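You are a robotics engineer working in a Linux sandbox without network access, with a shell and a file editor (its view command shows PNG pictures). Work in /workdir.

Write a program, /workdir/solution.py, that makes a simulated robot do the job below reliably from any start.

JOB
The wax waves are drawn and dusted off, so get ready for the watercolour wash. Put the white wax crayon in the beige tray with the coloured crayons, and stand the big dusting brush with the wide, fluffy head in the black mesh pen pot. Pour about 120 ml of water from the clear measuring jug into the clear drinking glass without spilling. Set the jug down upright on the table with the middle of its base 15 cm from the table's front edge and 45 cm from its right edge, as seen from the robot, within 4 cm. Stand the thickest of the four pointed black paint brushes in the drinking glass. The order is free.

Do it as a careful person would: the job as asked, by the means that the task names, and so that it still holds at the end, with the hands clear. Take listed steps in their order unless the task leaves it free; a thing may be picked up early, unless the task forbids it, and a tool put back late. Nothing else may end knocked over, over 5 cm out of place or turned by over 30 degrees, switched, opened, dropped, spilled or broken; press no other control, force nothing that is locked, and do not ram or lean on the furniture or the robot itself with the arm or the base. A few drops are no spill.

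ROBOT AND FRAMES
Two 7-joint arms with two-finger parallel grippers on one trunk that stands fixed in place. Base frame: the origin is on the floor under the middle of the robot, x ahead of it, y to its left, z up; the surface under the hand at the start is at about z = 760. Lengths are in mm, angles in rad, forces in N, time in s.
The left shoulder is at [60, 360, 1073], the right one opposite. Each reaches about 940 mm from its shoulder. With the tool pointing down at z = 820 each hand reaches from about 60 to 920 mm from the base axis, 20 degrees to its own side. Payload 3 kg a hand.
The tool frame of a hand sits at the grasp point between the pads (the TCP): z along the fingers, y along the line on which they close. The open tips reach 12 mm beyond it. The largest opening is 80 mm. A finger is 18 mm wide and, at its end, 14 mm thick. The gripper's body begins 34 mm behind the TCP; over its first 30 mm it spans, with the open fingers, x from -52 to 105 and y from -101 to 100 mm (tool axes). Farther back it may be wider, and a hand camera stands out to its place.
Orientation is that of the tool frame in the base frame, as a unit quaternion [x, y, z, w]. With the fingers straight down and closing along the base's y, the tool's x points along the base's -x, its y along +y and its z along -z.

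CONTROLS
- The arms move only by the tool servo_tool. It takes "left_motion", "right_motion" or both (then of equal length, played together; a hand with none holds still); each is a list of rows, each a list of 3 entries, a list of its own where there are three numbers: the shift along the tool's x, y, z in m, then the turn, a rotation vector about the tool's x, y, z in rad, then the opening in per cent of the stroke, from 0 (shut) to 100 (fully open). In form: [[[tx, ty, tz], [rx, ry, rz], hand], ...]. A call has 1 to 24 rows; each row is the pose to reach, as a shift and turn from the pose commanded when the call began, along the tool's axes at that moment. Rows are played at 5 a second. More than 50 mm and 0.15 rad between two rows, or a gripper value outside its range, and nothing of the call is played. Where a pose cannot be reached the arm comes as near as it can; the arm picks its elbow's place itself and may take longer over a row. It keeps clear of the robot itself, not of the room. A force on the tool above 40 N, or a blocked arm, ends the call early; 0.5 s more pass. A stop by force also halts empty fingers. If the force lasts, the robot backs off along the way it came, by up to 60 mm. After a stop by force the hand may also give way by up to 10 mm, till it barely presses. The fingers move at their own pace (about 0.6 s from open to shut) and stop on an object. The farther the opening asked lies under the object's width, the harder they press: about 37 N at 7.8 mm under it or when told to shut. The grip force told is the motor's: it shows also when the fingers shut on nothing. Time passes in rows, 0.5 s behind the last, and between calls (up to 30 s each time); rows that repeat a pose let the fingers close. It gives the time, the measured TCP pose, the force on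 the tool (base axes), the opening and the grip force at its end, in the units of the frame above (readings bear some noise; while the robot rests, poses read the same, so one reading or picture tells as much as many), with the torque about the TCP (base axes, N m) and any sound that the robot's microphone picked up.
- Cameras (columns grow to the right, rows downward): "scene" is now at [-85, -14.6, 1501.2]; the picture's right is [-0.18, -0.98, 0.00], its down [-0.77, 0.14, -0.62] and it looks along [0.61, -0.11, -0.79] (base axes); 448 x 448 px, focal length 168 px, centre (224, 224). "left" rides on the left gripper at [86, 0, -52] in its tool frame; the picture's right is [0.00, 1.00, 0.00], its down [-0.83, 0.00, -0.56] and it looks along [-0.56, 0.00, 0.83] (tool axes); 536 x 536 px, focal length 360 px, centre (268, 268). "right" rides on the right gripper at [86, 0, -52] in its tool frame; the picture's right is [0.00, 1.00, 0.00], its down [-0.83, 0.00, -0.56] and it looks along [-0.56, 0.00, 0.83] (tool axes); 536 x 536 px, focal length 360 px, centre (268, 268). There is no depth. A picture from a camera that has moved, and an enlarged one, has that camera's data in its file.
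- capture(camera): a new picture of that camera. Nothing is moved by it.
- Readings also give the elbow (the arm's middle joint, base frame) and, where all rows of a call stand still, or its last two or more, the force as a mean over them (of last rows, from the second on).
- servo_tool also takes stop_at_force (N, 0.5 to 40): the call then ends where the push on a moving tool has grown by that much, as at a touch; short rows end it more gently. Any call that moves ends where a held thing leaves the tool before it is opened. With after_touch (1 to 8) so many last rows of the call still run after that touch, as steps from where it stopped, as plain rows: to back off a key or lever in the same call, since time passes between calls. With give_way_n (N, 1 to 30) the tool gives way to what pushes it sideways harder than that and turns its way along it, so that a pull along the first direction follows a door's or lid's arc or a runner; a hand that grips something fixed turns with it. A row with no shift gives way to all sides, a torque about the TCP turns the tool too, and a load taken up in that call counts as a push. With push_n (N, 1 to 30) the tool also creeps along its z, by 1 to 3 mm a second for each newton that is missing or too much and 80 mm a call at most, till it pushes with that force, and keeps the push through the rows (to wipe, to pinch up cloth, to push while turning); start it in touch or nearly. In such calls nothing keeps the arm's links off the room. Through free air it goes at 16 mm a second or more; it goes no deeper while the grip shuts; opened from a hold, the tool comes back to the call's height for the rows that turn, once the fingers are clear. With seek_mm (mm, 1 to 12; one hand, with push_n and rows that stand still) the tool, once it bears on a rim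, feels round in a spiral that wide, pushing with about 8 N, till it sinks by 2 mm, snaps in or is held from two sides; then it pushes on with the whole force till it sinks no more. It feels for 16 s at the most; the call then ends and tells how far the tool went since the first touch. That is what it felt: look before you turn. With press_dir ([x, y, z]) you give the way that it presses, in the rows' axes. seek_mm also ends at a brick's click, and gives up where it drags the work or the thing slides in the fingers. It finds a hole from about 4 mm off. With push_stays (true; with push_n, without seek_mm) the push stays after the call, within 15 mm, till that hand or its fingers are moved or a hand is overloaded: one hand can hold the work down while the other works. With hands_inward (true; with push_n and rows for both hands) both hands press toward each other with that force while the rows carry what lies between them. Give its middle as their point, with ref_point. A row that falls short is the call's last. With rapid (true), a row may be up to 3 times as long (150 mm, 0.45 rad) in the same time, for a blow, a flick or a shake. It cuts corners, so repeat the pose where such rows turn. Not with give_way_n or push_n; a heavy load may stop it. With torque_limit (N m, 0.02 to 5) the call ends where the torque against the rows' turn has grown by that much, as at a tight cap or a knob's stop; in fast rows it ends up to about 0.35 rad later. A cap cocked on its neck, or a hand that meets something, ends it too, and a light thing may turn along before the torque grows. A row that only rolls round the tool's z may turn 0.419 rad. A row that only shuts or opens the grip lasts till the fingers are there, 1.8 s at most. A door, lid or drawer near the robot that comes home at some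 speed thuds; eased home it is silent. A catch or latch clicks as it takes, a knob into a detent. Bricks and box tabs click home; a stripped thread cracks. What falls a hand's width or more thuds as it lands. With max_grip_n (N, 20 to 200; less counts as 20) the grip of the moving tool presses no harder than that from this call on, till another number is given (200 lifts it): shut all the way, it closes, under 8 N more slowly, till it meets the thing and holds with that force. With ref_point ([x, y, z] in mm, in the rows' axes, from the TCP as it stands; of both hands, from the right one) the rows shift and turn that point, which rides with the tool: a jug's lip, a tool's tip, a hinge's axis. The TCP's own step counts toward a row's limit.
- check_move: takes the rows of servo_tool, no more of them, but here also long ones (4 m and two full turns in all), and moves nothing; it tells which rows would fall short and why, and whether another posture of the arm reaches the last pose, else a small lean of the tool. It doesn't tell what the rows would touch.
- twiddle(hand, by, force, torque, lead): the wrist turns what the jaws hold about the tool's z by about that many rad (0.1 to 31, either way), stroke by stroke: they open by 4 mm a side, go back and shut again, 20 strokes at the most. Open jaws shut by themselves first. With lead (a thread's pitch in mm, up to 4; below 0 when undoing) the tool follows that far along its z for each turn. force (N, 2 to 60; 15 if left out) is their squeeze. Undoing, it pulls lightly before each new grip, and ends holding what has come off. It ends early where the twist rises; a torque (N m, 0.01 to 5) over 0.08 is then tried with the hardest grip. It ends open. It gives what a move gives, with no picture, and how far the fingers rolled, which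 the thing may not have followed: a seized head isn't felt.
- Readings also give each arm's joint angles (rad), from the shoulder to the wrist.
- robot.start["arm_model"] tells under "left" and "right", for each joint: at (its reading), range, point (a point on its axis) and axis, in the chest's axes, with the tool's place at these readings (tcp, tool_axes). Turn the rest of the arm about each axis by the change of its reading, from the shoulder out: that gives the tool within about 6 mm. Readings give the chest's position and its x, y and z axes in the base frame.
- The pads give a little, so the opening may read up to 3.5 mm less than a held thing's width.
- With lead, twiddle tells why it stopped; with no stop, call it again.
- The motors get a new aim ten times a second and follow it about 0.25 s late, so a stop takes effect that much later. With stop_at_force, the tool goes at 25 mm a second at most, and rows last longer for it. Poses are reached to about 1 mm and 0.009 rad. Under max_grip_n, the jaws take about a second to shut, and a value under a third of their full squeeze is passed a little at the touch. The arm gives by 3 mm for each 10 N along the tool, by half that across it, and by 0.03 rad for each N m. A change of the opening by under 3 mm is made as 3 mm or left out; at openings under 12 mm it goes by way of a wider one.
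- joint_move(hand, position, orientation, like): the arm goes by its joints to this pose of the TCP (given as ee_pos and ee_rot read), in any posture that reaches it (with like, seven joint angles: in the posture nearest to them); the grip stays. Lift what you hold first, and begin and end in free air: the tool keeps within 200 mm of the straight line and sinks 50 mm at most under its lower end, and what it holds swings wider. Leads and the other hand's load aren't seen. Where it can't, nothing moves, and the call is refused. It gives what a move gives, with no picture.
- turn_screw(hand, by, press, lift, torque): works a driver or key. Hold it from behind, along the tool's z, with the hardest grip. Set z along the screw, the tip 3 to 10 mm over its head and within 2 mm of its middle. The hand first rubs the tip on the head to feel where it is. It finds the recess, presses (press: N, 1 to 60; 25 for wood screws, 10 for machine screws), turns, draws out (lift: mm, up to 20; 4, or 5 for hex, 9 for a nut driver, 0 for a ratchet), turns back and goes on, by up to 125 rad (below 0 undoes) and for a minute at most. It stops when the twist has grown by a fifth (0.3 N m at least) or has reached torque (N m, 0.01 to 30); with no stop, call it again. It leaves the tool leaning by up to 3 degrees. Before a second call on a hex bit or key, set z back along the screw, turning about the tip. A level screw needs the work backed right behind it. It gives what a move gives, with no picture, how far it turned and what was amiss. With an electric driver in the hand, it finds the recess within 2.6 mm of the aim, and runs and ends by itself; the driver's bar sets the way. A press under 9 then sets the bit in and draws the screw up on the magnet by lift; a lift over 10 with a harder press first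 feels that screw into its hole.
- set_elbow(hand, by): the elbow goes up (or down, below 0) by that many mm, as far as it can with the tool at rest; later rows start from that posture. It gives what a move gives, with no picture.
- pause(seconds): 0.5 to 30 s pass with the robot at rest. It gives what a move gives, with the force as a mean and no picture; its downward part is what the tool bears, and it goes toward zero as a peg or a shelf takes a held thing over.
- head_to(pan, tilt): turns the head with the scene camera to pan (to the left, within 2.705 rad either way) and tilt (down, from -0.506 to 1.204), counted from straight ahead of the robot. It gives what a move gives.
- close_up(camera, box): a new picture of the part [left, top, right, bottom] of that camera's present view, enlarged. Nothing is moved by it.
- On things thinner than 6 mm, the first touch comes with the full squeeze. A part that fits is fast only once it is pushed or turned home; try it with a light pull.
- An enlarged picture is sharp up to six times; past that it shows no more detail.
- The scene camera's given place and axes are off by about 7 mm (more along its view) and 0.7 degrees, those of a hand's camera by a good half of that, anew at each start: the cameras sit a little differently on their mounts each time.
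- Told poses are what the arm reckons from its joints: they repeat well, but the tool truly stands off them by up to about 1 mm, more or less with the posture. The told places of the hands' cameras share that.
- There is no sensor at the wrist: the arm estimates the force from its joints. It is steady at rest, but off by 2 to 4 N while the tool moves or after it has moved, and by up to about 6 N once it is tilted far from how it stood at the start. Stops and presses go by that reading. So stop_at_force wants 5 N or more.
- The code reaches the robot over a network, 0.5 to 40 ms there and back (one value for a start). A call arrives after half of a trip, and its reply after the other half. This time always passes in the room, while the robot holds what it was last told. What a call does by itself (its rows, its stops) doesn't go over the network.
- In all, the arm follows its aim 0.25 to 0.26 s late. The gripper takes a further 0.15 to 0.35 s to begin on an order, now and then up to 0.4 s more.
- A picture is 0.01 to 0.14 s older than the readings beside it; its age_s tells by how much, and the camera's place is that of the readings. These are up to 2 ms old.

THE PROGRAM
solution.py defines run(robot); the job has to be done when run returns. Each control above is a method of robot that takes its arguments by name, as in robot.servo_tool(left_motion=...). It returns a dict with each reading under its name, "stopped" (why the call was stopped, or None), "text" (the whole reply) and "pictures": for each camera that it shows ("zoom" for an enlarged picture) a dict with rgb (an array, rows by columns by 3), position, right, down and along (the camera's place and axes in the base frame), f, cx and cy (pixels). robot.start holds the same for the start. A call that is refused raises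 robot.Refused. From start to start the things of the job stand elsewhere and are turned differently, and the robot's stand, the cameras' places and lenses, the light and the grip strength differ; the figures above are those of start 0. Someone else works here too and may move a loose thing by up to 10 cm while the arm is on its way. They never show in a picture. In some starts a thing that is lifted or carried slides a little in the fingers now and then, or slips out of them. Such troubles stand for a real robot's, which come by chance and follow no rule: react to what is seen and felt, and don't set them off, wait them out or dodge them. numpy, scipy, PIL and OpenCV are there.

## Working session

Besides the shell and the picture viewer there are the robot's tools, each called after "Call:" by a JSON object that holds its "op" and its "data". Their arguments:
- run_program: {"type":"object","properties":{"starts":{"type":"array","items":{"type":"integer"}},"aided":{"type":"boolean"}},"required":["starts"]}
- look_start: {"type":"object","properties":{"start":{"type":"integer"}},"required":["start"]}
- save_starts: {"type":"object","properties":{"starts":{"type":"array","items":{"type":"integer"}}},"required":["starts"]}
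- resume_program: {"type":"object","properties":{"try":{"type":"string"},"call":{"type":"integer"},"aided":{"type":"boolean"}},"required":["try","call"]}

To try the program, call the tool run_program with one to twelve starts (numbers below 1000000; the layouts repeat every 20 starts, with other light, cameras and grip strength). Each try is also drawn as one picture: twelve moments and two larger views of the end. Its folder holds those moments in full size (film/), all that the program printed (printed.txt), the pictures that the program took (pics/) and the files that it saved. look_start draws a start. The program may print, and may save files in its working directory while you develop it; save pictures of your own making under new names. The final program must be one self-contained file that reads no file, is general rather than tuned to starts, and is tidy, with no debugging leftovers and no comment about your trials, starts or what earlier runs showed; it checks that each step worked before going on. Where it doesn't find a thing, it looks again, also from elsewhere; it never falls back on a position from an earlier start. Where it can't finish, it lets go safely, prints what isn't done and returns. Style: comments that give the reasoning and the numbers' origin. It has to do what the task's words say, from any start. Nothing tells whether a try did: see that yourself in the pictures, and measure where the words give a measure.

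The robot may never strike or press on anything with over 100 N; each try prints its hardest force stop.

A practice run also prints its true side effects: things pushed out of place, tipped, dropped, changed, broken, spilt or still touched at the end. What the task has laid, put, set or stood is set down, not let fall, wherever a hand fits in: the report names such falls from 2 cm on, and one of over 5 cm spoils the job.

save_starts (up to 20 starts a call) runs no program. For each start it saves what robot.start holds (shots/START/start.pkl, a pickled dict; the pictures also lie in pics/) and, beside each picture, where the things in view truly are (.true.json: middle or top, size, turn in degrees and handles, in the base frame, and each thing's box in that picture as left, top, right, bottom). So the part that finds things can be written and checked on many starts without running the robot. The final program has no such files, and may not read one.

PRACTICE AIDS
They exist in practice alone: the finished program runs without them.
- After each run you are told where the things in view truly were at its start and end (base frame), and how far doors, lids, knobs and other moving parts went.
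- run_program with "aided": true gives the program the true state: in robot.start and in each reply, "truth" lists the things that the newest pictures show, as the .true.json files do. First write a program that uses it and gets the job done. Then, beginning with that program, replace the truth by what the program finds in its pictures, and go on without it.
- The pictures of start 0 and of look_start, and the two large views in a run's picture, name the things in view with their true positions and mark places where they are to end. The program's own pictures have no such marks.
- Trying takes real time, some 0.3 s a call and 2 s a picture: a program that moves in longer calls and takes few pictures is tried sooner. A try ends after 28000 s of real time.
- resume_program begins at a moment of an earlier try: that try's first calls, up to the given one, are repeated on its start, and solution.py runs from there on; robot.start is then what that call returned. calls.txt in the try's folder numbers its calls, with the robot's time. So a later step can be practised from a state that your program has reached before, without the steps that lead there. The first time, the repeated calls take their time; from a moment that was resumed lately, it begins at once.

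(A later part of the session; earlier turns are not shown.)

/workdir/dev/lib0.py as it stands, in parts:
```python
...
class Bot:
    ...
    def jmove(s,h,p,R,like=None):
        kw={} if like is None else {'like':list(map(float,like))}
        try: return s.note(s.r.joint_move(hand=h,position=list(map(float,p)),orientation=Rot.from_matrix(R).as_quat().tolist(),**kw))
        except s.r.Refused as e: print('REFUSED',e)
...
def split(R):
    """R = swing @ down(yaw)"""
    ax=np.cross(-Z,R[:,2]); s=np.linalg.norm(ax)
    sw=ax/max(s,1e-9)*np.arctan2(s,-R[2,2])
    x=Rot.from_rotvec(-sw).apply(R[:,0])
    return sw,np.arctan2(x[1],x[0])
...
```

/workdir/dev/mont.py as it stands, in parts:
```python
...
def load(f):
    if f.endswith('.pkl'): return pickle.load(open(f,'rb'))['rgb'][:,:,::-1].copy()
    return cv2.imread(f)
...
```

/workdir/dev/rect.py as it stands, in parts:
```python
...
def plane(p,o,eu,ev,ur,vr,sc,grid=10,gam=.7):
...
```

View /tmp/m.png

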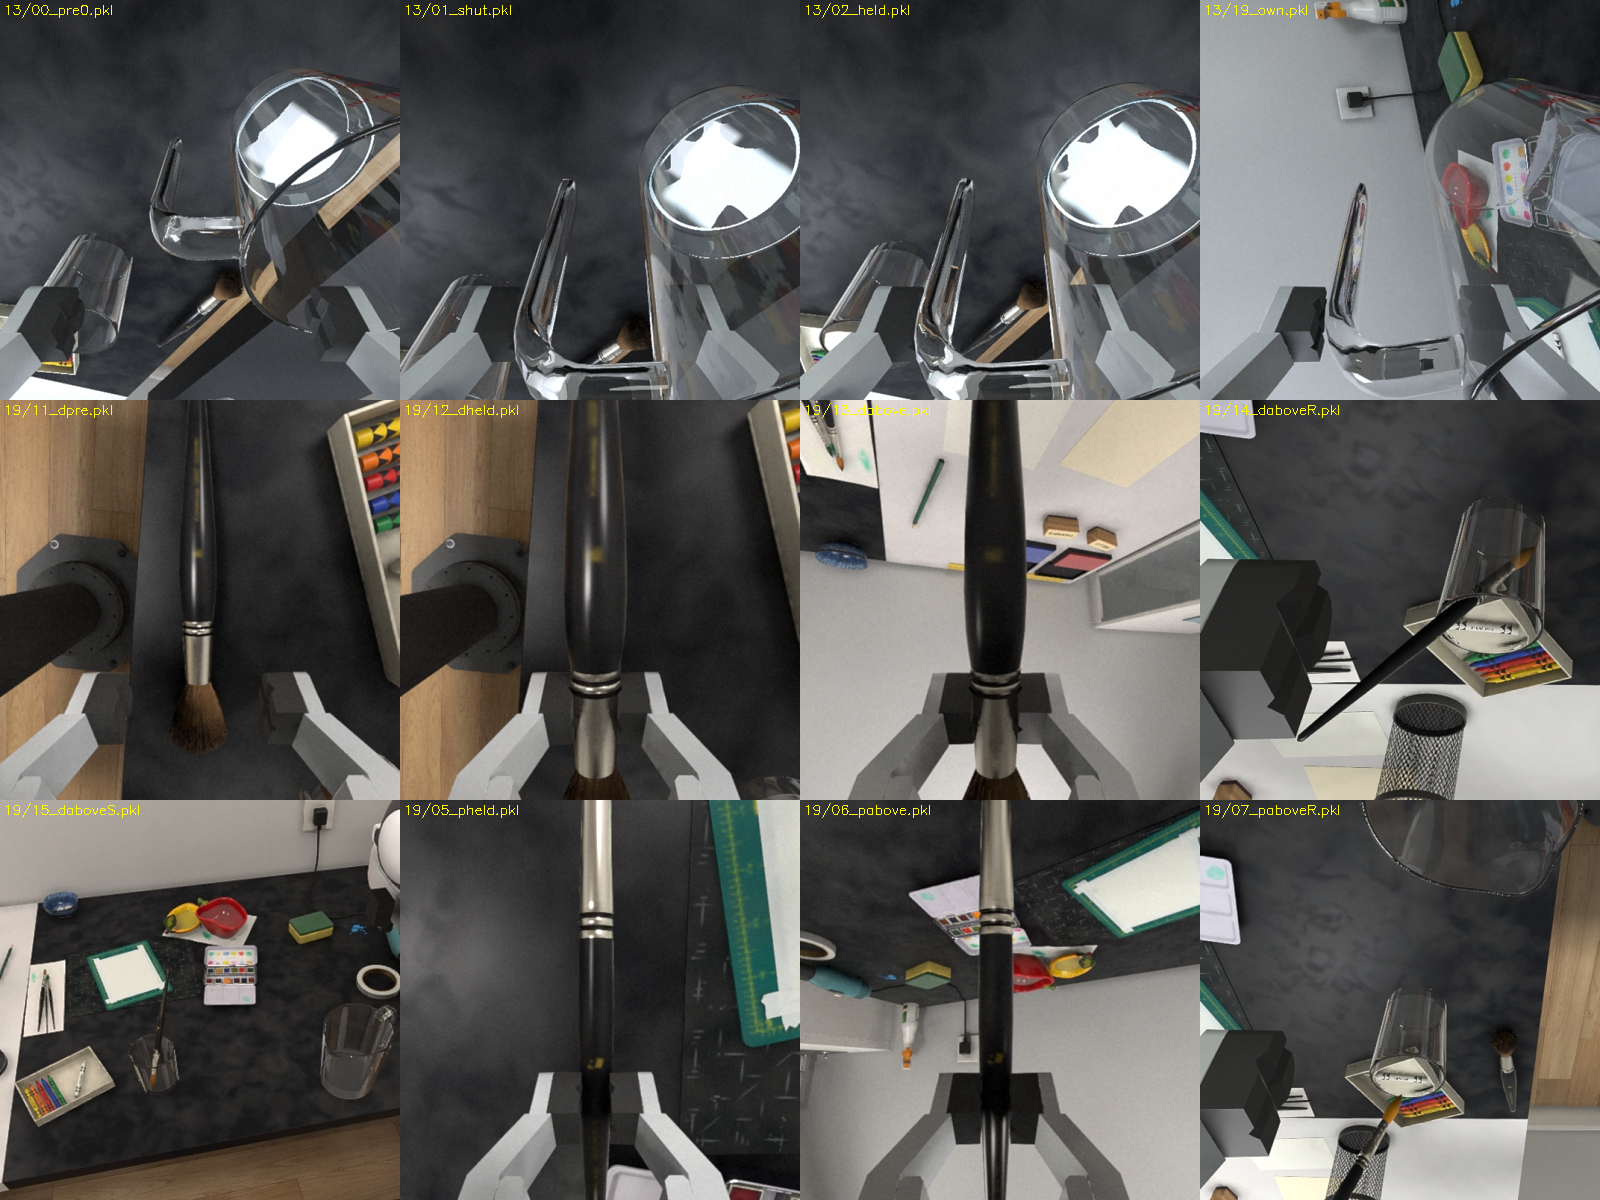

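```bash
mkdir -p /workdir/src; cd /workdir/src; cat > a_geometry.py <<'E'
"""Get a craft table ready for a watercolour wash with a two-armed robot.

The white crayon goes into its tray, the dusting brush into the pen pot, 120 ml of
water from the jug into the glass, the jug to its place, the thick brush into the glass.

Every thing is found by fitting a small model of its outline and colours to the
pictures. It is looked at again just before the hand gets there, and once more
afterwards. While one hand holds something, the camera of the other watches it.

Units are mm, rad and N. A pose is a 4 x 4 matrix, in the base frame unless said
otherwise. The sizes of the things were measured in enlarged pictures.
"""
import itertools
from dataclasses import dataclass, field

import cv2
import numpy as np
from scipy.optimize import least_squares
from scipy.spatial import cKDTree
from scipy.spatial.transform import Rotation

TABLE = 760.0  # height of the table top
DEG = np.pi / 180
X, Y, Z = np.eye(3)


# ------------------------------------------------------------------ geometry

def unit(v):
    return v / np.maximum(np.linalg.norm(v, axis=-1, keepdims=True), 1e-9)


def heading(angle):
    """The level unit vector(s) at this azimuth."""
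    return np.stack([np.cos(angle), np.sin(angle), np.zeros_like(angle, float)], -1)


def azimuth(v):
    return float(np.arctan2(v[1], v[0]))


def nearest_turn(angle, to=0.0):
    """The same direction as angle, within half a turn of another one."""
    return to + (angle - to + np.pi) % (2 * np.pi) - np.pi


def frame(at=(0, 0, 0), axes=None):
    pose = np.eye(4)
    pose[:3, 3] = at
    if axes is not None:
        pose[:3, :3] = axes
    return pose


def turn(rotation_vector):
    return frame(axes=cv2.Rodrigues(np.asarray(rotation_vector, float))[0])


def rotation_of(pose):
    return Rotation.from_matrix(pose[:3, :3]).as_rotvec()


def inverse(pose):
    return frame(-pose[:3, :3].T @ pose[:3, 3], pose[:3, :3].T)


def place(pose):
    return pose[..., :3, 3]


def raised(pose, height):
    return frame(Z * height) @ pose


def carried(pose, points):
    """Points of a thing's own frame, for one pose or a stack of poses."""
    return points @ np.swapaxes(pose[..., :3, :3], -1, -2) + pose[..., None, :3, 3]


def apart(a, b):
    """Distance and angle between two poses."""
    return np.linalg.norm(place(a) - place(b)), np.linalg.norm(rotation_of(inverse(a) @ b))


def ramp(value, low, high):
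    return np.clip((value - low) / (high - low), 0, 1)


def balls_along(a, b, radius, spacing=None):
    """A rod from a to b as rows of x, y, z and radius."""
    a, b = np.asarray(a, float), np.asarray(b, float)
    count = int(np.ceil(np.linalg.norm(b - a) / (spacing or radius))) + 1
    return np.column_stack([np.linspace(a, b, count), np.full(count, float(radius))])


def balls_at(pose, balls):
    return np.column_stack([carried(pose, balls[:, :3]), balls[:, 3]])


# ------------------------------------------------------------------ the hand's shape

SIDE = {"left": 1, "right": -1}
OTHER = {"left": "right", "right": "left"}
CAMERA = frame([86, 0, -52]) @ turn(-34.16 * DEG * Y) @ turn(90 * DEG * Z)  # in the tool frame
WRIST = 207  # from the TCP back to the level of the wrist's joints


def finger_balls(opening):
    """The fingers are 18 x 14 mm at the tip and twice as thick at the root."""
    return np.array([[x, side * (opening / 2 + out), z, r]
                     for side in (-1, 1) for x in (-3, 3)
                     for z, out, r in ((5, 7, 8), (-5, 8, 9), (-15, 14, 11), (-27, 19, 12))])


def hand_balls(opening):
    """Fingers, the gripper's flat body, the wrist, and the camera on its stalk."""
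    body = [balls_along([0, -81, z], [0, 81, z], 23) for z in (-54, -72, -90)]
    return np.vstack([finger_balls(opening), *body,
                      balls_along([0, 0, -135], [0, 0, -WRIST - 30], 52, 30),
                      balls_along([30, 0, -100], [80, 0, -80], 20), [[97, 0, -66, 27]]])
E
cat > b_vision.py <<'E'


# ------------------------------------------------------------------ pictures

def blurred(image, sigma):
    return cv2.GaussianBlur(image, (0, 0), sigma)


class View:
    """A picture, the camera that took it, and the maps that models are scored on."""

    def __init__(self, picture, mount, robot_balls):
        self.rgb = np.asarray(picture["rgb"], np.float32)
        self.told = frame(picture["position"],
                          np.column_stack([picture[k] for k in ("right", "down", "along")]))
        self.mount = mount  # how the camera sits off its told place; shared by its views
        self.f = picture["f"]
        self.centre = np.array([picture["cx"], picture["cy"]]) - 0.5
        self.maps = {}
        self.free = np.ones(self.rgb.shape[:2], np.float32)  # 0 where the robot hides the room
        pixels, depths = self.project(robot_balls[:, :3])
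        for pixel, depth, radius in zip(pixels, depths, robot_balls[:, 3]):
            if depth > 1.5 * radius:
                cv2.circle(self.free, tuple(map(int, pixel)), int(1.2 * self.f * radius / depth), 0, -1)

    def camera(self):
        return self.told @ frame(self.mount[:3]) @ turn(self.mount[3:])

    def project(self, points):
        camera = self.camera()
        local = (points - place(camera)) @ camera[:3, :3]
        return self.centre + self.f * local[..., :2] / np.maximum(local[..., 2:], 1e-3), local[..., 2]

    def on_table(self, pixels):
        camera = self.camera()
        rays = np.column_stack([(pixels - self.centre) / self.f, np.ones(len(pixels))]) @ camera[:3, :3].T
        return place(camera) + rays * (TABLE - camera[2, 3]) / rays[:, 2:]

    def scale(self, point):
        """Pixels to the mm at this point."""
        return self.f / np.linalg.norm(point - place(self.told))

    def map(self, kind, sigma=0.0):
        """A feature map, smoothed by about sigma pixels."""
        level = max(0, int(round(2 * np.log2(max(sigma, 0.5) / 0.5))))
        if (kind, level) not in self.maps:
            self.maps[kind, level] = (blurred(self.map(kind), 0.5 * 2 ** (level / 2)) if level
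                                      else self.feature(kind).astype(np.float32))
        return self.maps[kind, level]

    def feature(self, kind):
        if kind == "edge":
            return edge_field(self.map("tone"))
        r, g, b = cv2.split(self.rgb if kind == "tone" else blurred(self.rgb, 0.6))
        grey = (r + g + b) / 3
        if kind == "tone":  # the root evens out grain and contrast between dark and light parts
            return 16 * np.sqrt(grey)
        if kind == "light":  # the table top stays under 80, steel and paper are over 120
            return ramp(grey, 70, 125)
        if kind == "dark":
            return ramp(grey, 150, 80)
        excess = {"warm": r - b, "red": r - 1.3 * g, "green": g - np.maximum(r, b), "blue": b - np.maximum(r, g)}
        if kind == "plain":
            return 1 - self.map("warm")
        return ramp(excess[kind] / (grey + 15), 0.2, 0.5)  # a colour cast stays under 0.2


def edge_field(tone):
    """Edge direction as (cos 2a, sin 2a), with a length that saturates at 1.

    Saturation lets the faint outline of glass count as much as black on white, and
    the doubled angle makes both flanks of a thin line add up.
    """
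    smooth = blurred(tone, 0.7)
    gx, gy = (cv2.Scharr(smooth, cv2.CV_32F, dx, 1 - dx) / 32 for dx in (1, 0))
    energy = gx * gx + gy * gy
    floor = 1.0 + 12 * np.percentile(energy[::3, ::3], 35)  # well above the grain
    return np.dstack([gx * gx - gy * gy, 2 * gx * gy]) / (0.5 * energy + 0.5 * blurred(energy, 2) + floor)[..., None]


def sample(image, pixels):
    """The image at a 2-D array of pixel positions; 0 outside."""
    return cv2.remap(image, np.clip(pixels, -9, 9999).astype(np.float32), None, cv2.INTER_LINEAR)


def table_grid(low, high, step, height=0.0):
    xs, ys = (np.arange(a, b, step) for a, b in zip(low, high))
    return np.dstack([*np.meshgrid(xs, ys, indexing="ij"), np.full((len(xs), len(ys)), TABLE + height)])


# ------------------------------------------------------------------ models and their fit

@dataclass
class Part:
    """Points of a thing that show one feature: an edge, or a colour."""
    kind: str
    points: np.ndarray
    tangents: np.ndarray = None  # of an edge
    bulge: np.ndarray = None     # a round body's outline lies this far beside its axis
    weight: float = 1.0


def ring(radius, height, weight=1.0, count=48):
    angles = np.arange(count) * 2 * np.pi / count
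    radii = radius(angles) if callable(radius) else np.full(count, radius)
    points = heading(angles) * radii[:, None] + Z * height
    return Part("edge", points, unit(np.roll(points, 1, 0) - np.roll(points, -1, 0)), weight=weight)


def lines(ends, spacing=5.0, weight=1.0):
    runs = [balls_along(a, b, spacing)[:, :3] for a, b in ends]
    return Part("edge", np.vstack(runs), np.vstack([np.tile(unit(r[-1] - r[0]), (len(r), 1)) for r in runs]),
                weight=weight)


def outline(profile, start, end, axis=X, count=10, weight=1.0):
    """Both flanks of a round body; the profile lists places on the axis with their radii."""
    along = np.linspace(start, end, count)
    radii = np.interp(along, *np.transpose(profile))
    return Part("edge", np.outer(np.tile(along, 2), axis), np.tile(axis, (2 * count, 1)),
                np.concatenate([radii, -radii]), weight)


def patch(kind, xs, ys=(0,), height=0.0, weight=1.0):
    return Part(kind, np.array([[x, y, height] for x in xs for y in ys], float), weight=weight)


def response(view, kind, points, tangents, sigma):
    """How well the view shows the feature at each point, and whether it sees the point."""
    pixels, _ = view.project(points)
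    seen = sample(view.free, pixels)
    value = sample(view.map(kind, sigma), pixels)
    if kind == "edge":
        u, v = np.moveaxis(unit(view.project(points + tangents)[0] - pixels), -1, 0)
        value = value[..., 0] * (v * v - u * u) - value[..., 1] * 2 * u * v
    return value * seen, seen


def joint_score(parts, means):
    """A geometric mean, so that one strong part cannot stand in for a missing one."""
    logs = [part.weight * np.log(0.04 + np.maximum(mean, -0.02)) for part, mean in zip(parts, means)]
    return np.exp(sum(logs) / sum(part.weight for part in parts))


def part_score(part, views, poses, blur):
    total = count = 0
    for view in views:
        points, tangents = carried(poses, part.points), None
        if part.kind == "edge":
            tangents = part.tangents @ np.swapaxes(poses[:, :3, :3], 1, 2)
        if part.bulge is not None:
            points = points + part.bulge[:, None] * unit(np.cross(tangents, points - place(view.told)))
        value, seen = response(view, part.kind, points, tangents, blur * view.scale(points[0, 0]))
        total, count = total + value.sum(1), count + seen.sum(1)
    doubt = 0.25 * len(part.points)  # a part that is out of sight scores as a poor match
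    return (total + 0.15 * doubt) / (count + doubt)


def score(parts, views, poses, blur=0.6):
    return joint_score(parts, [part_score(part, views, poses, blur) for part in parts])


def share_seen(parts, views, pose):
    """The share of a model that the best of the views has in sight."""
    points = carried(pose, np.vstack([part.points for part in parts]))[None]
    return max(float(sample(view.free, view.project(points)[0]).mean()) for view in views)


def fit(parts, views, pose, shifts, turns, pivot=None, blurs=(2.0, 1.2, 0.6)):
    """The best pose near a guess, and its score, by the cross-entropy method.

    shifts and turns tell how far the guess may be off along and about the pivot's axes.
    """
    pivot = frame(place(pose)) if pivot is None else pivot
    spread = np.array([*shifts, *turns], float)
    free = np.flatnonzero(spread)
    count = 12 * len(free) ** 2

    def poses_for(steps):
        full = np.zeros((len(steps), 6))
        full[:, free] = steps * spread[free]
        moves = np.tile(np.eye(4), (len(steps), 1, 1))
        moves[:, :3, :3], moves[:, :3, 3] = Rotation.from_rotvec(full[:, 3:]).as_matrix(), full[:, :3]
        return pivot @ moves @ inverse(pivot) @ pose

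    rng = np.random.default_rng(0)
    mean, covariance = np.zeros(len(free)), np.eye(len(free))
    for blur in np.repeat(blurs, max(3, len(free) - 1)):
        steps = rng.multivariate_normal(mean, covariance, count)
        merit = np.log(score(parts, views, poses_for(steps), blur)) - 0.01 * (steps ** 2).sum(1)
        best = steps[np.argsort(-merit)[:count // 6]]
        covariance = 0.2 * covariance + 0.8 * (best - mean).T @ (best - mean) / len(best)
        mean = best.mean(0)
    found = poses_for(mean[None])
    return found[0], float(score(parts, views, found)[0])


def sweep(thing, views, low, high, count):
    """Likely poses of a thing that rests on the table, from trying every place and turn."""
    step, pad = 3.0, 42  # the pad, in cells, is half the length of the longest thing
    low, high = np.asarray(low, float), np.asarray(high, float)
    layers = {}

    def layer(kind, height, tangent=None):
        """The mean of the views on a level plane."""
        key = kind, 4 * round(height / 4), tangent
        if key not in layers:
            grid = table_grid(low - pad * step, high + pad * step, step, key[1])
            middle = grid[len(grid) // 2].mean(0)
            pairs = [response(view, kind, grid, None if tangent is None else heading(tangent),
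                              2.0 * view.scale(middle)) for view in views]
            layers[key] = ((sum(p[0] for p in pairs) + 0.04) / (sum(p[1] for p in pairs) + 0.25)).astype(np.float32)
        return layers[key]

    def shifted(image, point):
        i, j = np.round(point[:2] / step).astype(int) + pad
        return image[i:i + image.shape[0] - 2 * pad, j:j + image.shape[1] - 2 * pad]

    def part_map(part, pose):
        points = carried(pose, part.points) - Z * TABLE
        if part.kind != "edge":
            return sum(shifted(layer(part.kind, p[2]), p) for p in points) / len(points)
        tangents = part.tangents @ pose[:3, :3].T
        if part.bulge is not None:
            points = points + part.bulge[:, None] * np.cross(tangents, Z)
        angles = 2 * np.arctan2(tangents[:, 1], tangents[:, 0]).astype(np.float32)
        return sum(np.cos(a) * shifted(layer("edge", p[2], 0.0), p) + np.sin(a) * shifted(layer("edge", p[2], 45 * DEG), p)
                   for p, a in zip(points, angles)) / len(points)

    parts = [p for p in thing.parts if p.tangents is None or abs(p.tangents[0, 2]) < 0.5]  # level ones
    yaws = np.arange(thing.yaw_steps) * 2 * np.pi / thing.yaw_steps
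    scores = np.array([joint_score(parts, [part_map(part, thing.resting(0, 0, yaw)) for part in parts])
                       for yaw in yaws])
    best, which = scores.max(0), scores.argmax(0)
    poses = []
    for _ in range(count):
        i, j = np.unravel_index(best.argmax(), best.shape)
        poses.append(thing.resting(low[0] + i * step, low[1] + j * step, yaws[which[i, j]]))
        cv2.circle(best, (int(j), int(i)), 4, 0, -1)
    return poses


def settle(thing, views, pose):
    """Refine the place and turn of a thing that rests on the table."""
    return fit(thing.parts, views, pose, (3, 3, 0), (0, 0, 0 if thing.yaw_steps == 1 else np.pi / thing.yaw_steps))


def search(thing, views, low, high, count=5):
    """The best matches for a thing in a part of the table, as (pose, score), best first."""
    return sorted((settle(thing, views, pose) for pose in sweep(thing, views, low, high, count)), key=lambda m: -m[1])
E
cat > c_things.py <<'E'


# ------------------------------------------------------------------ the things

@dataclass(eq=False)
class Thing:
    """A vessel has its origin under its base; a stick at its middle, with x toward its head."""
    name: str
    parts: list
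    balls: np.ndarray        # its bulk, to keep clear of
    yaw_steps: int           # turns to try in a search; 1 for a round thing
    least_score: float       # a match under this is something else
    rest: np.ndarray = field(default_factory=frame)  # how it lies on the table
    profile: tuple = ()      # places along its axis, with the radius there (inside, of a cup)
    pose: np.ndarray = None  # where it was last seen

    def resting(self, x, y, yaw):
        return frame([x, y, TABLE]) @ turn(yaw * Z) @ self.rest

    def radius(self, along):
        return np.interp(along, *np.transpose(self.profile))


def wall_balls(base_radius, rim_radius, height):
    return np.array([[*(heading(a) * (np.interp(z, [0, height], [base_radius, rim_radius]) - 4) + Z * z), 5]
                     for z in np.linspace(5, height - 4, int(height / 12)) for a in np.arange(0, 360, 12) * DEG])


def stick_balls(profile):
    along = np.arange(profile[0][0], profile[-1][0], 5.0)
    return np.column_stack([np.outer(along, X), np.interp(along, *np.transpose(profile))])


def across(profile, places, weight=1.0):
    """Short edges across the top of a stick, where its colour changes."""
    radii = np.interp(places, *np.transpose(profile))
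    return lines([([s, -0.6 * r, 0.8 * r], [s, 0.6 * r, 0.8 * r]) for s, r in zip(places, radii)], 2.0, weight)


def make_glass():
    parts = [ring(38.7, 91.5, 2), ring(33, 12), outline([(0, 35.5), (92, 39.5)], 15, 85, Z, weight=0.7)]
    return Thing("glass", parts, wall_balls(36, 40, 92), 1, 0.3, profile=((12, 33), (92, 37)))


def make_pot():
    parts = [ring(40.5, 97), ring(37.5, 97, 0.5), outline([(0, 39.5), (98, 39.5)], 15, 85, Z, weight=0.5),
             Part("dark", ring(39, 97).points), patch("dark", (-20, 0, 20), (-20, 0, 20), 4)]
    return Thing("pen pot", parts, wall_balls(40, 41, 98), 1, 0.3, profile=((4, 38), (98, 37.5)))


JUG_LIP = np.array([-72.0, 0, 145])  # the jug's x points to its handle


def make_jug():
    def rim(angles):
        return np.interp(np.abs(angles - np.pi), np.array([0, 8, 20, 38]) * DEG, [71, 69, 63, 59])

    handle = lines([([63, y, 136], [96, y, 136]) for y in (-11, 11)] + [([101, -8, 124], [101, 8, 124])])
    parts = [ring(rim, 144.5, 3, 72), handle, outline([(0, 51), (145, 59.5)], 15, 125, Z)]
    balls = np.vstack([wall_balls(51, 60, 145), balls_along([65, 0, 132], [92, 0, 130], 13),
                       balls_along([93, 0, 125], [93, 0, 38], 13), [[-65, 0, 139, 8]]])
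    return Thing("jug", parts, balls, 60, 0.3)


def make_tray():
    corners = [[74 * a, 51.5 * b, 18] for a, b in ((1, 1), (1, -1), (-1, -1), (-1, 1))]
    body = (-14, -7, 0, 7, 14)  # the crayons lie side by side in the half toward -x
    parts = [lines(list(zip(corners, corners[1:] + corners[:1])), 8.0, 3),
             patch("green", (-18,), body, 8, 0.3), patch("blue", (-29.5,), body, 8, 0.3),
             patch("warm", (-41, -52.5, -64), body, 8), patch("light", (10, 35, 60), (-30, 0, 30), 2, 0.5)]
    balls = np.array([[x, y, 9, 10] for x in np.linspace(-67, 67, 12) for y in np.linspace(-44, 44, 8)])
    return Thing("tray", parts, balls, 72, 0.3)


def make_crayon():
    profile = ((-44, 4.2), (33, 4.2), (44, 1.5))
    parts = [patch("dark", (-33, -27, 16, 22), (-1.5, 1.5), 3), patch("light", (-41, -20, 10, 29, 35), (0,), 3),
             outline(profile, -42, 34), across(profile, [-44, -36, -23, 13, 26], 0.5)]
    return Thing("white crayon", parts, stick_balls(profile), 48, 0.3, frame(Z * 8), profile)


def make_duster():
    profile = ((-100, 3.2), (-50, 7.3), (-20, 9.6), (0, 10), (24, 8.4), (60, 7), (90, 17), (102, 6))
    parts = [Part("warm", np.vstack([patch("", (66, 73)).points, patch("", (82, 90), (-10, 0, 10)).points])),
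             patch("light", (36, 42, 48, 54), (-2, 2), 5), patch("dark", range(-90, 20, 15), weight=0.5),
             patch("plain", range(-60, 50, 15), weight=0.5),
             outline(profile, -95, 20), outline(profile, 26, 85), across(profile, [24, 60], 0.5)]
    return Thing("dusting brush", parts, stick_balls(profile), 90, 0.3, frame(Z * 10) @ turn(-3 * DEG * Y), profile)


def make_paint_brush():
    """Only the thickest of the pointed brushes fills this outline: 12 mm wide, with a 34 mm head."""
    profile = ((-116, 2), (-50, 4.8), (-10, 5.9), (33, 5.5), (80, 4.3), (92, 5.9), (114, 0.5))
    parts = [Part("warm", np.vstack([patch("", (83, 104)).points, patch("", (89, 96), (-3, 3)).points])),
             patch("light", (48, 56, 64, 72), (0,), 4), patch("dark", range(-90, 30, 15), weight=0.5),
             patch("plain", (70, 85, 100), (-12, 12)),
             outline(profile, -105, 28), outline(profile, 36, 98), across(profile, [33, 80], 0.5)]
    return Thing("thick paint brush", parts, stick_balls(profile), 120, 0.3, frame(Z * 6), profile)
E
cd ..; cat > dev/ev.py <<'E'
"""offline helpers"""
import glob,pickle,sys,time,os
src=''.join(open(f).read() for f in sorted(glob.glob('/workdir/src/[a-z]_*.py')))
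open('/tmp/all.py','w').write(src); exec(compile(src,'/tmp/all.py','exec'))
np.set_printoptions(precision=2,suppress=True,linewidth=170)
def L(f): return pickle.load(open(f,'rb'))
def tool(st,h): return frame(st[h+'_ee_pos'],Rotation.from_quat(st[h+'_ee_rot']).as_matrix())
def camof(d):
    for h in SIDE:
        if np.linalg.norm(place(tool(d['state'],h)@CAMERA)-d['position'])<10: return h
    return 'scene'
def mkview(d,mounts):
    st=d['state']; cam=camof(d)
    balls=np.vstack([balls_at(tool(st,h),finger_balls(st[h+'_opening']) if h==cam else hand_balls(st[h+'_opening'])) for h in SIDE])
    v=View(d,mounts[cam],balls); v.cam=cam; v.truth=d.get('truth'); v.state=st; return v
NAMES={'glass':'brush glass','pen pot':'pen pot','jug':'measuring jug','tray':'crayon tray','white crayon':'white wax crayon','dusting brush':'soft dusting brush','thick paint brush':'thick paint brush'}
def truepose(th,truth):
    t=truth[NAMES[th.name]]; c=np.array(t.get('centre',t.get('top'))); a=t['yaw']*DEG
    if th.name=='jug': c=c-14.5*heading(a)
    return th.resting(c[0],c[1],a)
def allthings(): return [make_glass(),make_duster(),make_tray(),make_pot(),make_paint_brush(),make_crayon(),make_jug()]
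def draw(v,items,sc=1):
    im=cv2.resize((255*(v.rgb/255)**.75*(.6+.4*v.free[...,None])).astype('u1')[:,:,::-1],None,fx=sc,fy=sc,interpolation=cv2.INTER_CUBIC)
    for parts,pose in items:
        for p in parts:
            P=carried(pose,p.points)
            if p.bulge is not None: P=P+p.bulge[:,None]*unit(np.cross(p.tangents@pose[:3,:3].T,P-place(v.told)))
            for u in v.project(P)[0]:
                if abs(u).max()<3000: cv2.circle(im,tuple(int(round(x)) for x in (u+.5)*sc-.5),1,(0,255,0) if p.kind=='edge' else (255,0,255),-1)
    return im
def mont(ims,cols,size=None,out='/tmp/m.png'):
    if size: ims=[cv2.resize(i,(size,size),interpolation=cv2.INTER_AREA) for i in ims]
    ims=list(ims)
    while len(ims)%cols: ims.append(ims[0]*0)
    cv2.imwrite(out,np.vstack([np.hstack(ims[i:i+cols]) for i in range(0,len(ims),cols)]))
def newmounts(): return {k:np.zeros(6) for k in ('left','right','scene')}
SURV=sorted(glob.glob('/workdir/runs/00[78]_*'))
E
cat > dev/t1.py <<'E'
from ev import *
for r in SURV[:int(sys.argv[1])]:
    m=newmounts(); vs=[mkview(L(f),m) for f in sorted(glob.glob(r+'/0[0-5]_*.pkl'))]
    out=r[-2:]+' '
    for th in allthings():
        t=time.time(); ms=search(th,vs,(200,-600),(950,600)); tp=truepose(th,vs[-1].truth)
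        d=[np.linalg.norm(place(p)-place(tp)) for p,s in ms]
        other=max([s for (p,s),e in zip(ms,d) if e>20]+[0])
        out+=f'{th.name[:5]} {d[0]:.0f}/{apart(ms[0][0],tp)[1]/DEG*(th.yaw_steps>1):.0f} {ms[0][1]:.2f}>{other:.2f} {time.time()-t:.0f}s| '
    print(out,flush=True)
E
cd dev; python t1.py 16
```

```text
20 glass 358/0 0.46>0.46 1s| dusti 5/3 0.69>0.50 3s| tray 2/0 0.76>0.00 2s| pen p 7/0 0.71>0.51 1s| thick 4/0 0.59>0.55 2s| white 449/176 0.41>0.41 1s| jug 2/1 0.38>0.29 2s| 
21 glass 2/0 0.56>0.48 1s| dusti 5/1 0.64>0.54 3s| tray 3/1 0.83>0.00 1s| pen p 2/0 0.81>0.73 1s| thick 5/1 0.59>0.59 2s| white 184/86 0.42>0.42 1s| jug 2/1 0.46>0.29 2s| 
22 glass 351/0 0.45>0.45 1s| dusti 8/2 0.67>0.48 3s| tray 7/0 0.79>0.00 2s| pen p 2/0 0.75>0.58 1s| thick 261/13 0.59>0.59 2s| white 320/180 0.47>0.47 1s| jug 2/1 0.36>0.26 2s| 
23 glass 305/0 0.53>0.53 1s| dusti 4/3 0.50>0.45 3s| tray 4/1 0.90>0.00 1s| pen p 1/0 0.82>0.71 1s| thick 1/1 0.60>0.50 2s| white 473/175 0.54>0.54 1s| jug 4/1 0.55>0.29 2s| 
24 glass 9/0 0.45>0.42 1s| dusti 1/0 0.69>0.43 3s| tray 6/0 0.71>0.00 2s| pen p 3/0 0.66>0.63 1s| thick 310/82 0.56>0.56 2s| white 310/130 0.46>0.46 1s| jug 9/1 0.33>0.24 2s| 
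25 glass 271/0 0.53>0.53 1s| dusti 540/15 0.53>0.53 3s| tray 6/0 0.77>0.00 2s| pen p 7/0 0.69>0.61 1s| thick 8/1 0.55>0.45 2s| white 451/11 0.47>0.47 1s| jug 4/1 0.32>0.23 2s| 
26 glass 369/0 0.44>0.44 1s| dusti 8/0 0.65>0.41 3s| tray 4/1 0.64>0.49 2s| pen p 5/0 0.72>0.52 1s| thick 301/164 0.58>0.58 2s| white 185/92 0.41>0.41 1s| jug 4/2 0.36>0.25 2s| 
27 glass 367/0 0.50>0.50 1s| dusti 7/1 0.61>0.57 3s| tray 8/0 0.72>0.00 2s| pen p 9/0 0.75>0.57 1s| thick 274/16 0.56>0.56 2s| white 173/84 0.43>0.43 1s| jug 7/3 0.34>0.26 2s| 
28 glass 428/0 0.48>0.48 1s| dusti 1/2 0.61>0.48 3s| tray 1/1 0.76>0.00 2s| pen p 3/0 0.70>0.64 1s| thick 293/172 0.52>0.52 2s| white 446/4 0.47>0.47 1s| jug 1/0 0.41>0.32 2s| 
29 glass 3/0 0.48>0.47 1s| dusti 5/2 0.72>0.53 3s| tray 6/0 0.93>0.00 2s| pen p 3/0 0.74>0.62 1s| thick 3/0 0.63>0.56 2s| white 473/172 0.55>0.55 1s| jug 2/1 0.43>0.28 2s| 
30 glass 229/0 0.50>0.50 1s| dusti 542/5 0.48>0.48 3s| tray 3/1 0.86>0.00 2s| pen p 1/0 0.84>0.58 1s| thick 2/0 0.55>0.51 2s| white 3/1 0.59>0.47 1s| jug 2/0 0.47>0.28 2s| 
31 glass 380/0 0.44>0.44 1s| dusti 4/1 0.60>0.50 3s| tray 4/1 0.83>0.00 2s| pen p 5/0 0.82>0.64 1s| thick 3/1 0.60>0.50 3s| white 256/13 0.55>0.55 1s| jug 2/0 0.37>0.25 2s| 
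32 glass 354/0 0.52>0.52 1s| dusti 2/2 0.74>0.50 3s| tray 3/0 0.85>0.00 2s| pen p 2/0 0.79>0.57 1s| thick 2/0 0.70>0.59 2s| white 404/177 0.48>0.48 1s| jug 2/1 0.53>0.31 2s| 
34 glass 364/0 0.45>0.45 1s| dusti 6/2 0.53>0.00 3s| tray 7/1 0.76>0.54 2s| pen p 9/0 0.72>0.55 1s| thick 7/1 0.57>0.56 2s| white 875/94 0.49>0.49 1s| jug 4/5 0.32>0.27 2s| 
36 glass 348/0 0.50>0.50 1s| dusti 3/3 0.61>0.45 3s| tray 5/1 0.83>0.00 1s| pen p 4/0 0.80>0.65 1s| thick 512/154 0.54>0.54 2s| white 175/94 0.41>0.41 1s| jug 6/0 0.40>0.31 2s| 
38 glass 329/0 0.50>0.50 1s| dusti 3/2 0.69>0.48 3s| tray 3/0 0.83>0.00 1s| pen p 3/0 0.80>0.63 1s| thick 3/1 0.63>0.59 2s| white 503/162 0.53>0.53 1s| jug 2/0 0.49>0.23 2s| 
```

```bash
cd /workdir/src; python - <<'E'
s=open('b_vision.py').read()
s=s.replace('''        if kind == "plain":
            return 1 - self.map("warm")
''','')
s=s.replace('''        r, g, b = cv2.split(''','''        if kind.startswith("not "):
            return 1 - self.map(kind[4:])
        r, g, b = cv2.split(''')
s=s.replace('''        excess = {"warm"''','''        if kind == "bare":  # the table top itself: dark and without colour
            return ramp(grey, 135, 110) * ramp(np.ptp([r, g, b], axis=0) / (grey + 15), 0.4, 0.28)
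        excess = {"warm"''')
open('b_vision.py','w').write(s)
s=open('c_things.py').read().replace('"plain"','"not warm"'); open('c_things.py','w').write(s)
E
cat > d_table.py <<'E'


# ------------------------------------------------------------------ the table and the cameras' mounts

def find_corner(views):
    """The table's front right corner as a pose: x along the right edge, y along the front one."""
    def side(direction, inward, length):
        run = np.outer(np.arange(30, length, 15.0), direction)
        return [lines([(run[0], run[-1])], 10.0),
                Part("bare", np.vstack([run + inward * d for d in (10, 40, 100)])),
                Part("not bare", np.vstack([run - inward * d for d in (10, 20)]))]

    def best_of(parts, places):
        poses = np.array([frame([x, y, TABLE]) for x, y in places])
        return poses[score(parts, views, poses, 4.0).argmax()]

    front, right = side(Y, X, 800), side(X, Y, 400)
    x = place(best_of(front, [(x, -500) for x in range(120, 520, 3)]))[0]
    guess = best_of(right, [(x, y) for y in range(-1100, -400, 3)])
    return fit(front + right, views, guess, (4, 4, 0), (0, 0, 0.5 * DEG), blurs=(4, 2, 1.5))


def table_matches(views, corner):
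    """Pairs of pixels at which two views show the same blotch of the table top."""
    step, half, reach = 2.0, 14, 12  # mm a cell; half a patch and the search range, in cells
    grid = table_grid(place(corner)[:2] - 10, [place(corner)[0] + 480, 500], step)
    inside = (grid[..., :2] > place(corner)[:2] + 15).all(-1)
    flats = []
    for view in views:
        pixels, _ = view.project(grid)
        tone = sample(view.map("tone", view.scale(grid.mean((0, 1)))), pixels)
        smooth = np.abs(blurred(tone, 0.8) - blurred(tone, 2.5)) < 5  # sharp detail is a thing, off the plane
        usable = inside & smooth & (sample(view.free * view.map("bare", 2), pixels) > 0.6)
        usable = cv2.erode(usable.astype(np.float32), np.ones((5, 5)))
        local_mean = blurred(tone * usable, 6) / (blurred(usable, 6) + 1e-3)
        flats.append((blurred((tone - local_mean) * usable, 1), cv2.blur(usable, (2 * half, 2 * half)) > 0.95))
    matches = []
    for (a, (image_a, ok_a)), (b, (image_b, ok_b)) in itertools.combinations(zip(views, flats), 2):
        pairs, wide = [], half + reach
        for i, j in itertools.product(*(range(wide, n - wide, half) for n in inside.shape)):
            if not (ok_a[i, j] and ok_b[i, j]):
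                continue
            alike = cv2.matchTemplate(image_b[i - wide:i + wide + 1, j - wide:j + wide + 1],
                                      image_a[i - half:i + half + 1, j - half:j + half + 1], cv2.TM_CCOEFF_NORMED)
            u, v = np.unravel_index(alike.argmax(), alike.shape)
            if alike[u, v] > 0.7 and 0 < u < 2 * reach and 0 < v < 2 * reach:
                peak = [k + (c[0] - c[2]) / (2 * (c[0] - 2 * c[1] + c[2]) - 1e-9) - reach
                        for k, c in ((u, alike[u - 1:u + 2, v]), (v, alike[u, v - 1:v + 2]))]
                pairs.append((grid[i, j], grid[i, j] + step * np.array([*peak, 0])))
        if pairs:
            here, there = map(np.array, zip(*pairs))
            matches.append((a, a.project(here)[0], b, b.project(there)[0]))
    return matches


def calibrate(mounts, views, corner):
    """Correct the hand cameras' mounts till all views agree on the table's pattern."""
    spread = np.tile([4, 4, 5] + [0.4 * DEG] * 3, len(mounts))  # as the robot's description gives it

    def misfit(values, matches):
        for mount, value in zip(mounts.values(), np.split(values * spread, len(mounts))):
            mount[:] = value
        gaps = np.vstack([a.on_table(here) - b.on_table(there) for a, here, b, there in matches])[:, :2]
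        gaps /= (1 + (gaps ** 2).sum(1, keepdims=True)) ** 0.35  # false matches count for little
        return np.concatenate([gaps.ravel(), values])

    values = np.zeros(len(spread))
    for _ in range(2):  # the second round finds the matches that lay out of reach in the first
        matches = table_matches(views, corner)
        if matches:
            values = least_squares(misfit, values, args=(matches,), diff_step=1e-3, max_nfev=25).x
            misfit(values, matches)
E
cd ../dev; cat > t2.py <<'E'
from ev import *
M={}
for r in SURV:
    m=newmounts(); vs=[mkview(L(f),m) for f in sorted(glob.glob(r+'/0[0-5]_*.pkl'))]
    t=time.time(); c,s=find_corner(vs); f=np.array(vs[-1].truth['front of the craft table']['top'])-[135,750,0]
    out=f'{r[-2:]} {(place(c)-f)[:2].round(0)} {s:.2f} '
    calibrate({k:m[k] for k in SIDE},vs,c); c,s=find_corner(vs); ma=table_matches(vs,c)
    g=np.vstack([a.on_table(h)-b.on_table(k) for a,h,b,k in ma])
    out+=f'{(place(c)-f)[:2].round(1)} {s:.2f} n{len(g)} med{np.median(np.linalg.norm(g,axis=1)):.2f} {time.time()-t:.0f}s '
    M[r]=m
    for th,fn in zip(allthings(),sorted(glob.glob(r+'/[01]?_*.pkl'))[6:]):
        v=mkview(L(fn),m); tp=truepose(th,v.truth); p,s=settle(th,[v],tp); e=place(inverse(tp)@p) if th.yaw_steps>1 else place(p)-place(tp)
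        out+=f'|{th.name[:3]} {e[0]:.1f},{e[1]:.1f} {s:.2f}'
    print(out,flush=True)
pickle.dump(M,open('mounts.pkl','wb'))
print(np.std([m[h] for m in M.values() for h in SIDE],0)/[1,1,1,DEG,DEG,DEG],np.mean([m[h] for m in M.values() for h in SIDE],0)/[1,1,1,DEG,DEG,DEG])
E
python t2.py
```

```text
20 [-0.  2.] 0.69 [-0.2  2.3] 0.77 n259 med0.73 2s |gla -1.1,-1.0 0.48|dus 3.3,-0.8 0.65|tra 0.5,0.1 0.71|pen -0.4,-0.6 0.48|thi 1.4,0.4 0.69|whi -1.2,2.3 0.48|jug -0.9,-0.5 0.46
21 [ -1. -18.] 0.66 [-0.4  0.1] 0.84 n426 med0.54 2s |gla 0.3,0.3 0.47|dus 2.6,0.1 0.64|tra 0.1,0.9 0.73|pen 0.6,-0.1 0.45|thi 2.2,0.5 0.70|whi -0.7,1.9 0.53|jug -2.2,-1.1 0.45
22 [  3. -19.] 0.62 [ 1.8 -0.8] 0.83 n268 med0.58 2s |gla -0.4,0.9 0.46|dus -0.2,-0.4 0.74|tra 0.3,1.3 0.74|pen 0.9,-0.4 0.54|thi 2.5,-0.8 0.68|whi -0.7,1.1 0.52|jug 3.1,2.2 0.34
23 [0. 6.] 0.75 [1.3 1.9] 0.82 n384 med0.46 2s |gla -2.0,-2.0 0.42|dus -1.4,0.5 0.67|tra 0.8,-0.1 0.78|pen -0.8,-0.1 0.49|thi 2.2,-0.5 0.69|whi -1.1,2.8 0.53|jug -2.0,0.6 0.37
24 [-10. -13.] 0.54 [1.  0.9] 0.66 n256 med0.49 2s |gla -0.2,-0.2 0.47|dus 1.6,4.1 0.66|tra -0.4,0.5 0.69|pen -0.9,0.3 0.45|thi -0.4,0.8 0.70|whi -0.7,2.1 0.55|jug -0.8,-1.0 0.39
25 [3. 5.] 0.69 [0.4 3.8] 0.89 n326 med0.69 3s |gla -1.5,-2.1 0.38|dus 0.2,1.6 0.64|tra -2.6,-0.5 0.70|pen -0.2,-2.9 0.46|thi 0.0,0.5 0.69|whi -3.4,1.0 0.48|jug 0.4,-1.5 0.34
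26 [ 2. -5.] 0.69 [0.7 3.6] 0.86 n258 med0.53 2s |gla -0.9,0.9 0.46|dus -0.4,1.2 0.69|tra 0.2,0.2 0.70|pen -1.1,0.3 0.46|thi 1.4,-0.9 0.67|whi -0.8,2.8 0.51|jug -1.8,-0.4 0.39
27 [  1. -10.] 0.67 [-0.5  2.5] 0.82 n284 med0.71 3s |gla 0.5,0.9 0.46|dus 2.6,1.4 0.66|tra 0.6,1.8 0.72|pen 1.5,-0.0 0.47|thi 2.5,0.8 0.70|whi -1.4,0.8 0.53|jug -1.2,1.2 0.44
28 [  3. -27.] 0.71 [-1.8 -0.6] 0.88 n475 med0.54 2s |gla 0.9,-0.2 0.43|dus 0.2,-0.6 0.73|tra -0.6,-1.3 0.75|pen 0.7,0.5 0.47|thi -0.9,1.3 0.76|whi -0.2,0.9 0.54|jug -0.9,0.4 0.45
29 [-1.  2.] 0.74 [-0.2  0.5] 0.86 n385 med0.53 2s |gla -0.6,0.1 0.52|dus -0.4,0.0 0.66|tra -0.6,0.4 0.75|pen 0.1,-0.1 0.47|thi 2.4,-0.4 0.68|whi -1.2,1.9 0.52|jug -0.9,-1.6 0.44
30 [-0. -0.] 0.72 [ 1.1 -2.3] 0.80 n390 med0.86 2s |gla 0.4,0.7 0.39|dus -1.1,0.9 0.64|tra 0.0,-0.2 0.80|pen 1.1,0.9 0.51|thi 1.1,1.3 0.68|whi 0.8,1.0 0.53|jug 0.7,-1.8 0.53
31 [-1. -0.] 0.78 [0.2 1.6] 0.92 n272 med0.47 2s |gla -1.8,-1.9 0.45|dus -0.9,1.0 0.67|tra 1.2,0.2 0.75|pen -0.7,-0.9 0.46|thi 3.6,-0.2 0.68|whi -2.2,2.3 0.51|jug -1.7,-0.7 0.40
32 [-1. -1.] 0.63 [-1.3 -0.2] 0.82 n293 med0.57 1s |gla 0.7,0.2 0.53|dus -0.5,-1.1 0.69|tra 0.1,0.2 0.69|pen 0.3,0.5 0.46|thi 2.7,1.2 0.70|whi -0.5,0.6 0.53|jug -1.4,-0.8 0.38
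34 [-2.  2.] 0.67 [ 0.7 -0.7] 0.78 n473 med0.97 2s |gla -0.2,0.1 0.41|dus 1.1,-0.6 0.64|tra 0.2,0.4 0.63|pen -0.6,1.6 0.44|thi 2.1,0.9 0.69|whi 0.9,0.1 0.52|jug -1.4,1.4 0.47
36 [-0. -3.] 0.75 [1.8 3.5] 0.86 n297 med0.72 2s |gla -0.3,-1.3 0.42|dus -0.4,0.2 0.69|tra 0.0,-1.4 0.75|pen -0.4,-1.6 0.57|thi -1.1,0.5 0.76|whi -2.1,1.7 0.52|jug 0.5,-2.4 0.35
38 [ 3. -1.] 0.71 [ 1.3 -0.9] 0.87 n437 med0.62 2s |gla 0.8,0.1 0.46|dus -0.4,-1.1 0.66|tra -0.1,-0.6 0.72|pen 0.9,0.2 0.45|thi 2.0,-0.6 0.71|whi -0.7,0.5 0.54|jug 0.2,-0.7 0.47
[2.19 2.5  5.19 0.27 0.32 0.35] [-0.27 -0.14  1.59  0.05  0.01  0.04]
```

```bash
cd /workdir/dev; cat > t3.py <<'E'
from ev import *
M=L('mounts.pkl'); which=sys.argv[1].split(',')
for th,k in zip(allthings(),range(6,13)):
    if th.name[:3] not in which: continue
    T=[];F=[];C=[];ims=[]
    for r in SURV:
        fs=sorted(glob.glob(r+'/[01]?_*.pkl'))
        vs=[mkview(L(f),M[r]) for f in fs[:6]]
        if th.name[:3]=='whi':
            d=L(r+'/start.pkl')['left']; cam=frame(d['position'],np.column_stack([d[x] for x in ('right','down','along')]))
            vs.insert(0,View(d,M[r]['left'],balls_at(cam@inverse(CAMERA),finger_balls(80))))
        tp=truepose(th,vs[-1].truth); p,s=settle(th,vs,tp)
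        ps=lambda p,vs:[part_score(q,vs,p[None],.6)[0] for q in th.parts]
        T.append([s]+ps(p,vs))
        ms=search(th,vs,(200,-600),(950,600),8); hit=[i for i,m in enumerate(ms) if apart(m[0],tp)[0]<8]
        ms=[m for m in ms if apart(m[0],tp)[0]>20]
        if ms:
            F.append([ms[0][1]]+ps(ms[0][0],vs)); v=max(vs,key=lambda v:share_seen(th.parts,[v],ms[0][0])+.01*v.scale(place(ms[0][0])))
            u=v.project(place(ms[0][0]))[0]; im=draw(v,[(th.parts,ms[0][0])],2); ims.append(cv2.getRectSubPix(im,(300,300),tuple(np.clip(u*2,0,1070))))
        if not hit or hit[0] or (ms and ms[0][1]>.85*s): print(r[-2:],'rank',hit[:1],np.array(T[-1]),np.array(F[-1]))
        v=[mkview(L(fs[k]),M[r])]; p,s=settle(th,v,truepose(th,v[0].truth)); C.append([s]+ps(p,v))
    print(th.name,[q.kind for q in th.parts])
    for n,A in (('true',T),('close',C),('false',F)):
        if A: print(' ',n,np.mean(A,0),'min' if n!='false' else 'max',(np.min if n!='false' else np.max)(A,0))
    if ims: mont(ims,8,200,out=f'/tmp/f_{th.name[:3]}.png')
E
python t3.py gla,pen,jug > /tmp/o1 & python t3.py dus,thi,whi > /tmp/o2; wait; grep -v rank /tmp/o1 /tmp/o2 -h; python -c "
import cv2,numpy as np
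cv2.imwrite('/tmp/m.png',np.vstack([cv2.imread(f'/tmp/f_{n}.png') for n in ('dus','thi','whi')]))"
```

```text
glass ['edge', 'edge', 'edge']
  true [0.55 0.58 0.4  0.52] min [0.44 0.47 0.27 0.38]
  close [0.45 0.47 0.42 0.29] min [0.38 0.4  0.31 0.08]
  false [0.49 0.61 0.26 0.43] max [0.57 0.75 0.34 0.55]
pen pot ['edge', 'edge', 'edge', 'dark', 'dark']
  true [0.81 0.85 0.5  0.6  0.85 0.89] min [0.69 0.65 0.35 0.32 0.75 0.76]
  close [ 0.48  0.49  0.57 -0.13  0.82  0.83] min [ 0.44  0.41  0.52 -0.29  0.73  0.79]
  false [0.61 0.3  0.38 0.43 0.93 0.92] max [0.68 0.43 0.53 0.6  0.95 0.96]
jug ['edge', 'edge', 'edge']
  true [0.55 0.53 0.47 0.52] min [0.47 0.42 0.36 0.41]
  close [0.42 0.39 0.47 0.3 ] min [0.34 0.24 0.34 0.09]
  false [0.28 0.26 0.29 0.2 ] max [0.32 0.4  0.59 0.64]
dusting brush ['warm', 'light', 'dark', 'not warm', 'edge', 'edge', 'edge']
  true [0.78 0.79 0.82 0.93 0.94 0.63 0.72 0.48] min [0.71 0.65 0.61 0.89 0.91 0.48 0.64 0.31]
  close [0.67 0.75 0.83 0.78 0.75 0.65 0.43 0.37] min [0.64 0.63 0.83 0.72 0.66 0.52 0.34 0.16]
  false [0.51 0.59 0.66 0.74 0.77 0.32 0.39 0.36] max [0.54 0.93 0.93 0.95 0.93 0.5  0.77 0.74]
thick paint brush ['warm', 'light', 'dark', 'not warm', 'edge', 'edge', 'edge']
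  true [0.72 0.93 0.85 0.93 0.94 0.48 0.96 0.02] min [ 0.6   0.89  0.64  0.89  0.91  0.4   0.8  -0.45]
  close [0.7  0.83 0.82 0.81 0.83 0.56 0.62 0.22] min [0.67 0.83 0.7  0.76 0.83 0.52 0.51 0.12]
  false [0.57 0.77 0.69 0.92 0.63 0.45 0.42 0.19] max [0.63 0.93 0.85 0.95 0.89 0.85 1.1  0.4 ]
white crayon ['dark', 'light', 'edge', 'edge']
  true [0.62 0.62 0.92 0.42 0.37] min [0.47 0.34 0.81 0.33 0.18]
  close [0.52 0.48 0.83 0.48 0.15] min [0.48 0.42 0.83 0.42 0.07]
  false [0.56 0.76 0.76 0.37 0.27] max [0.6  0.93 0.88 0.57 0.39]
```

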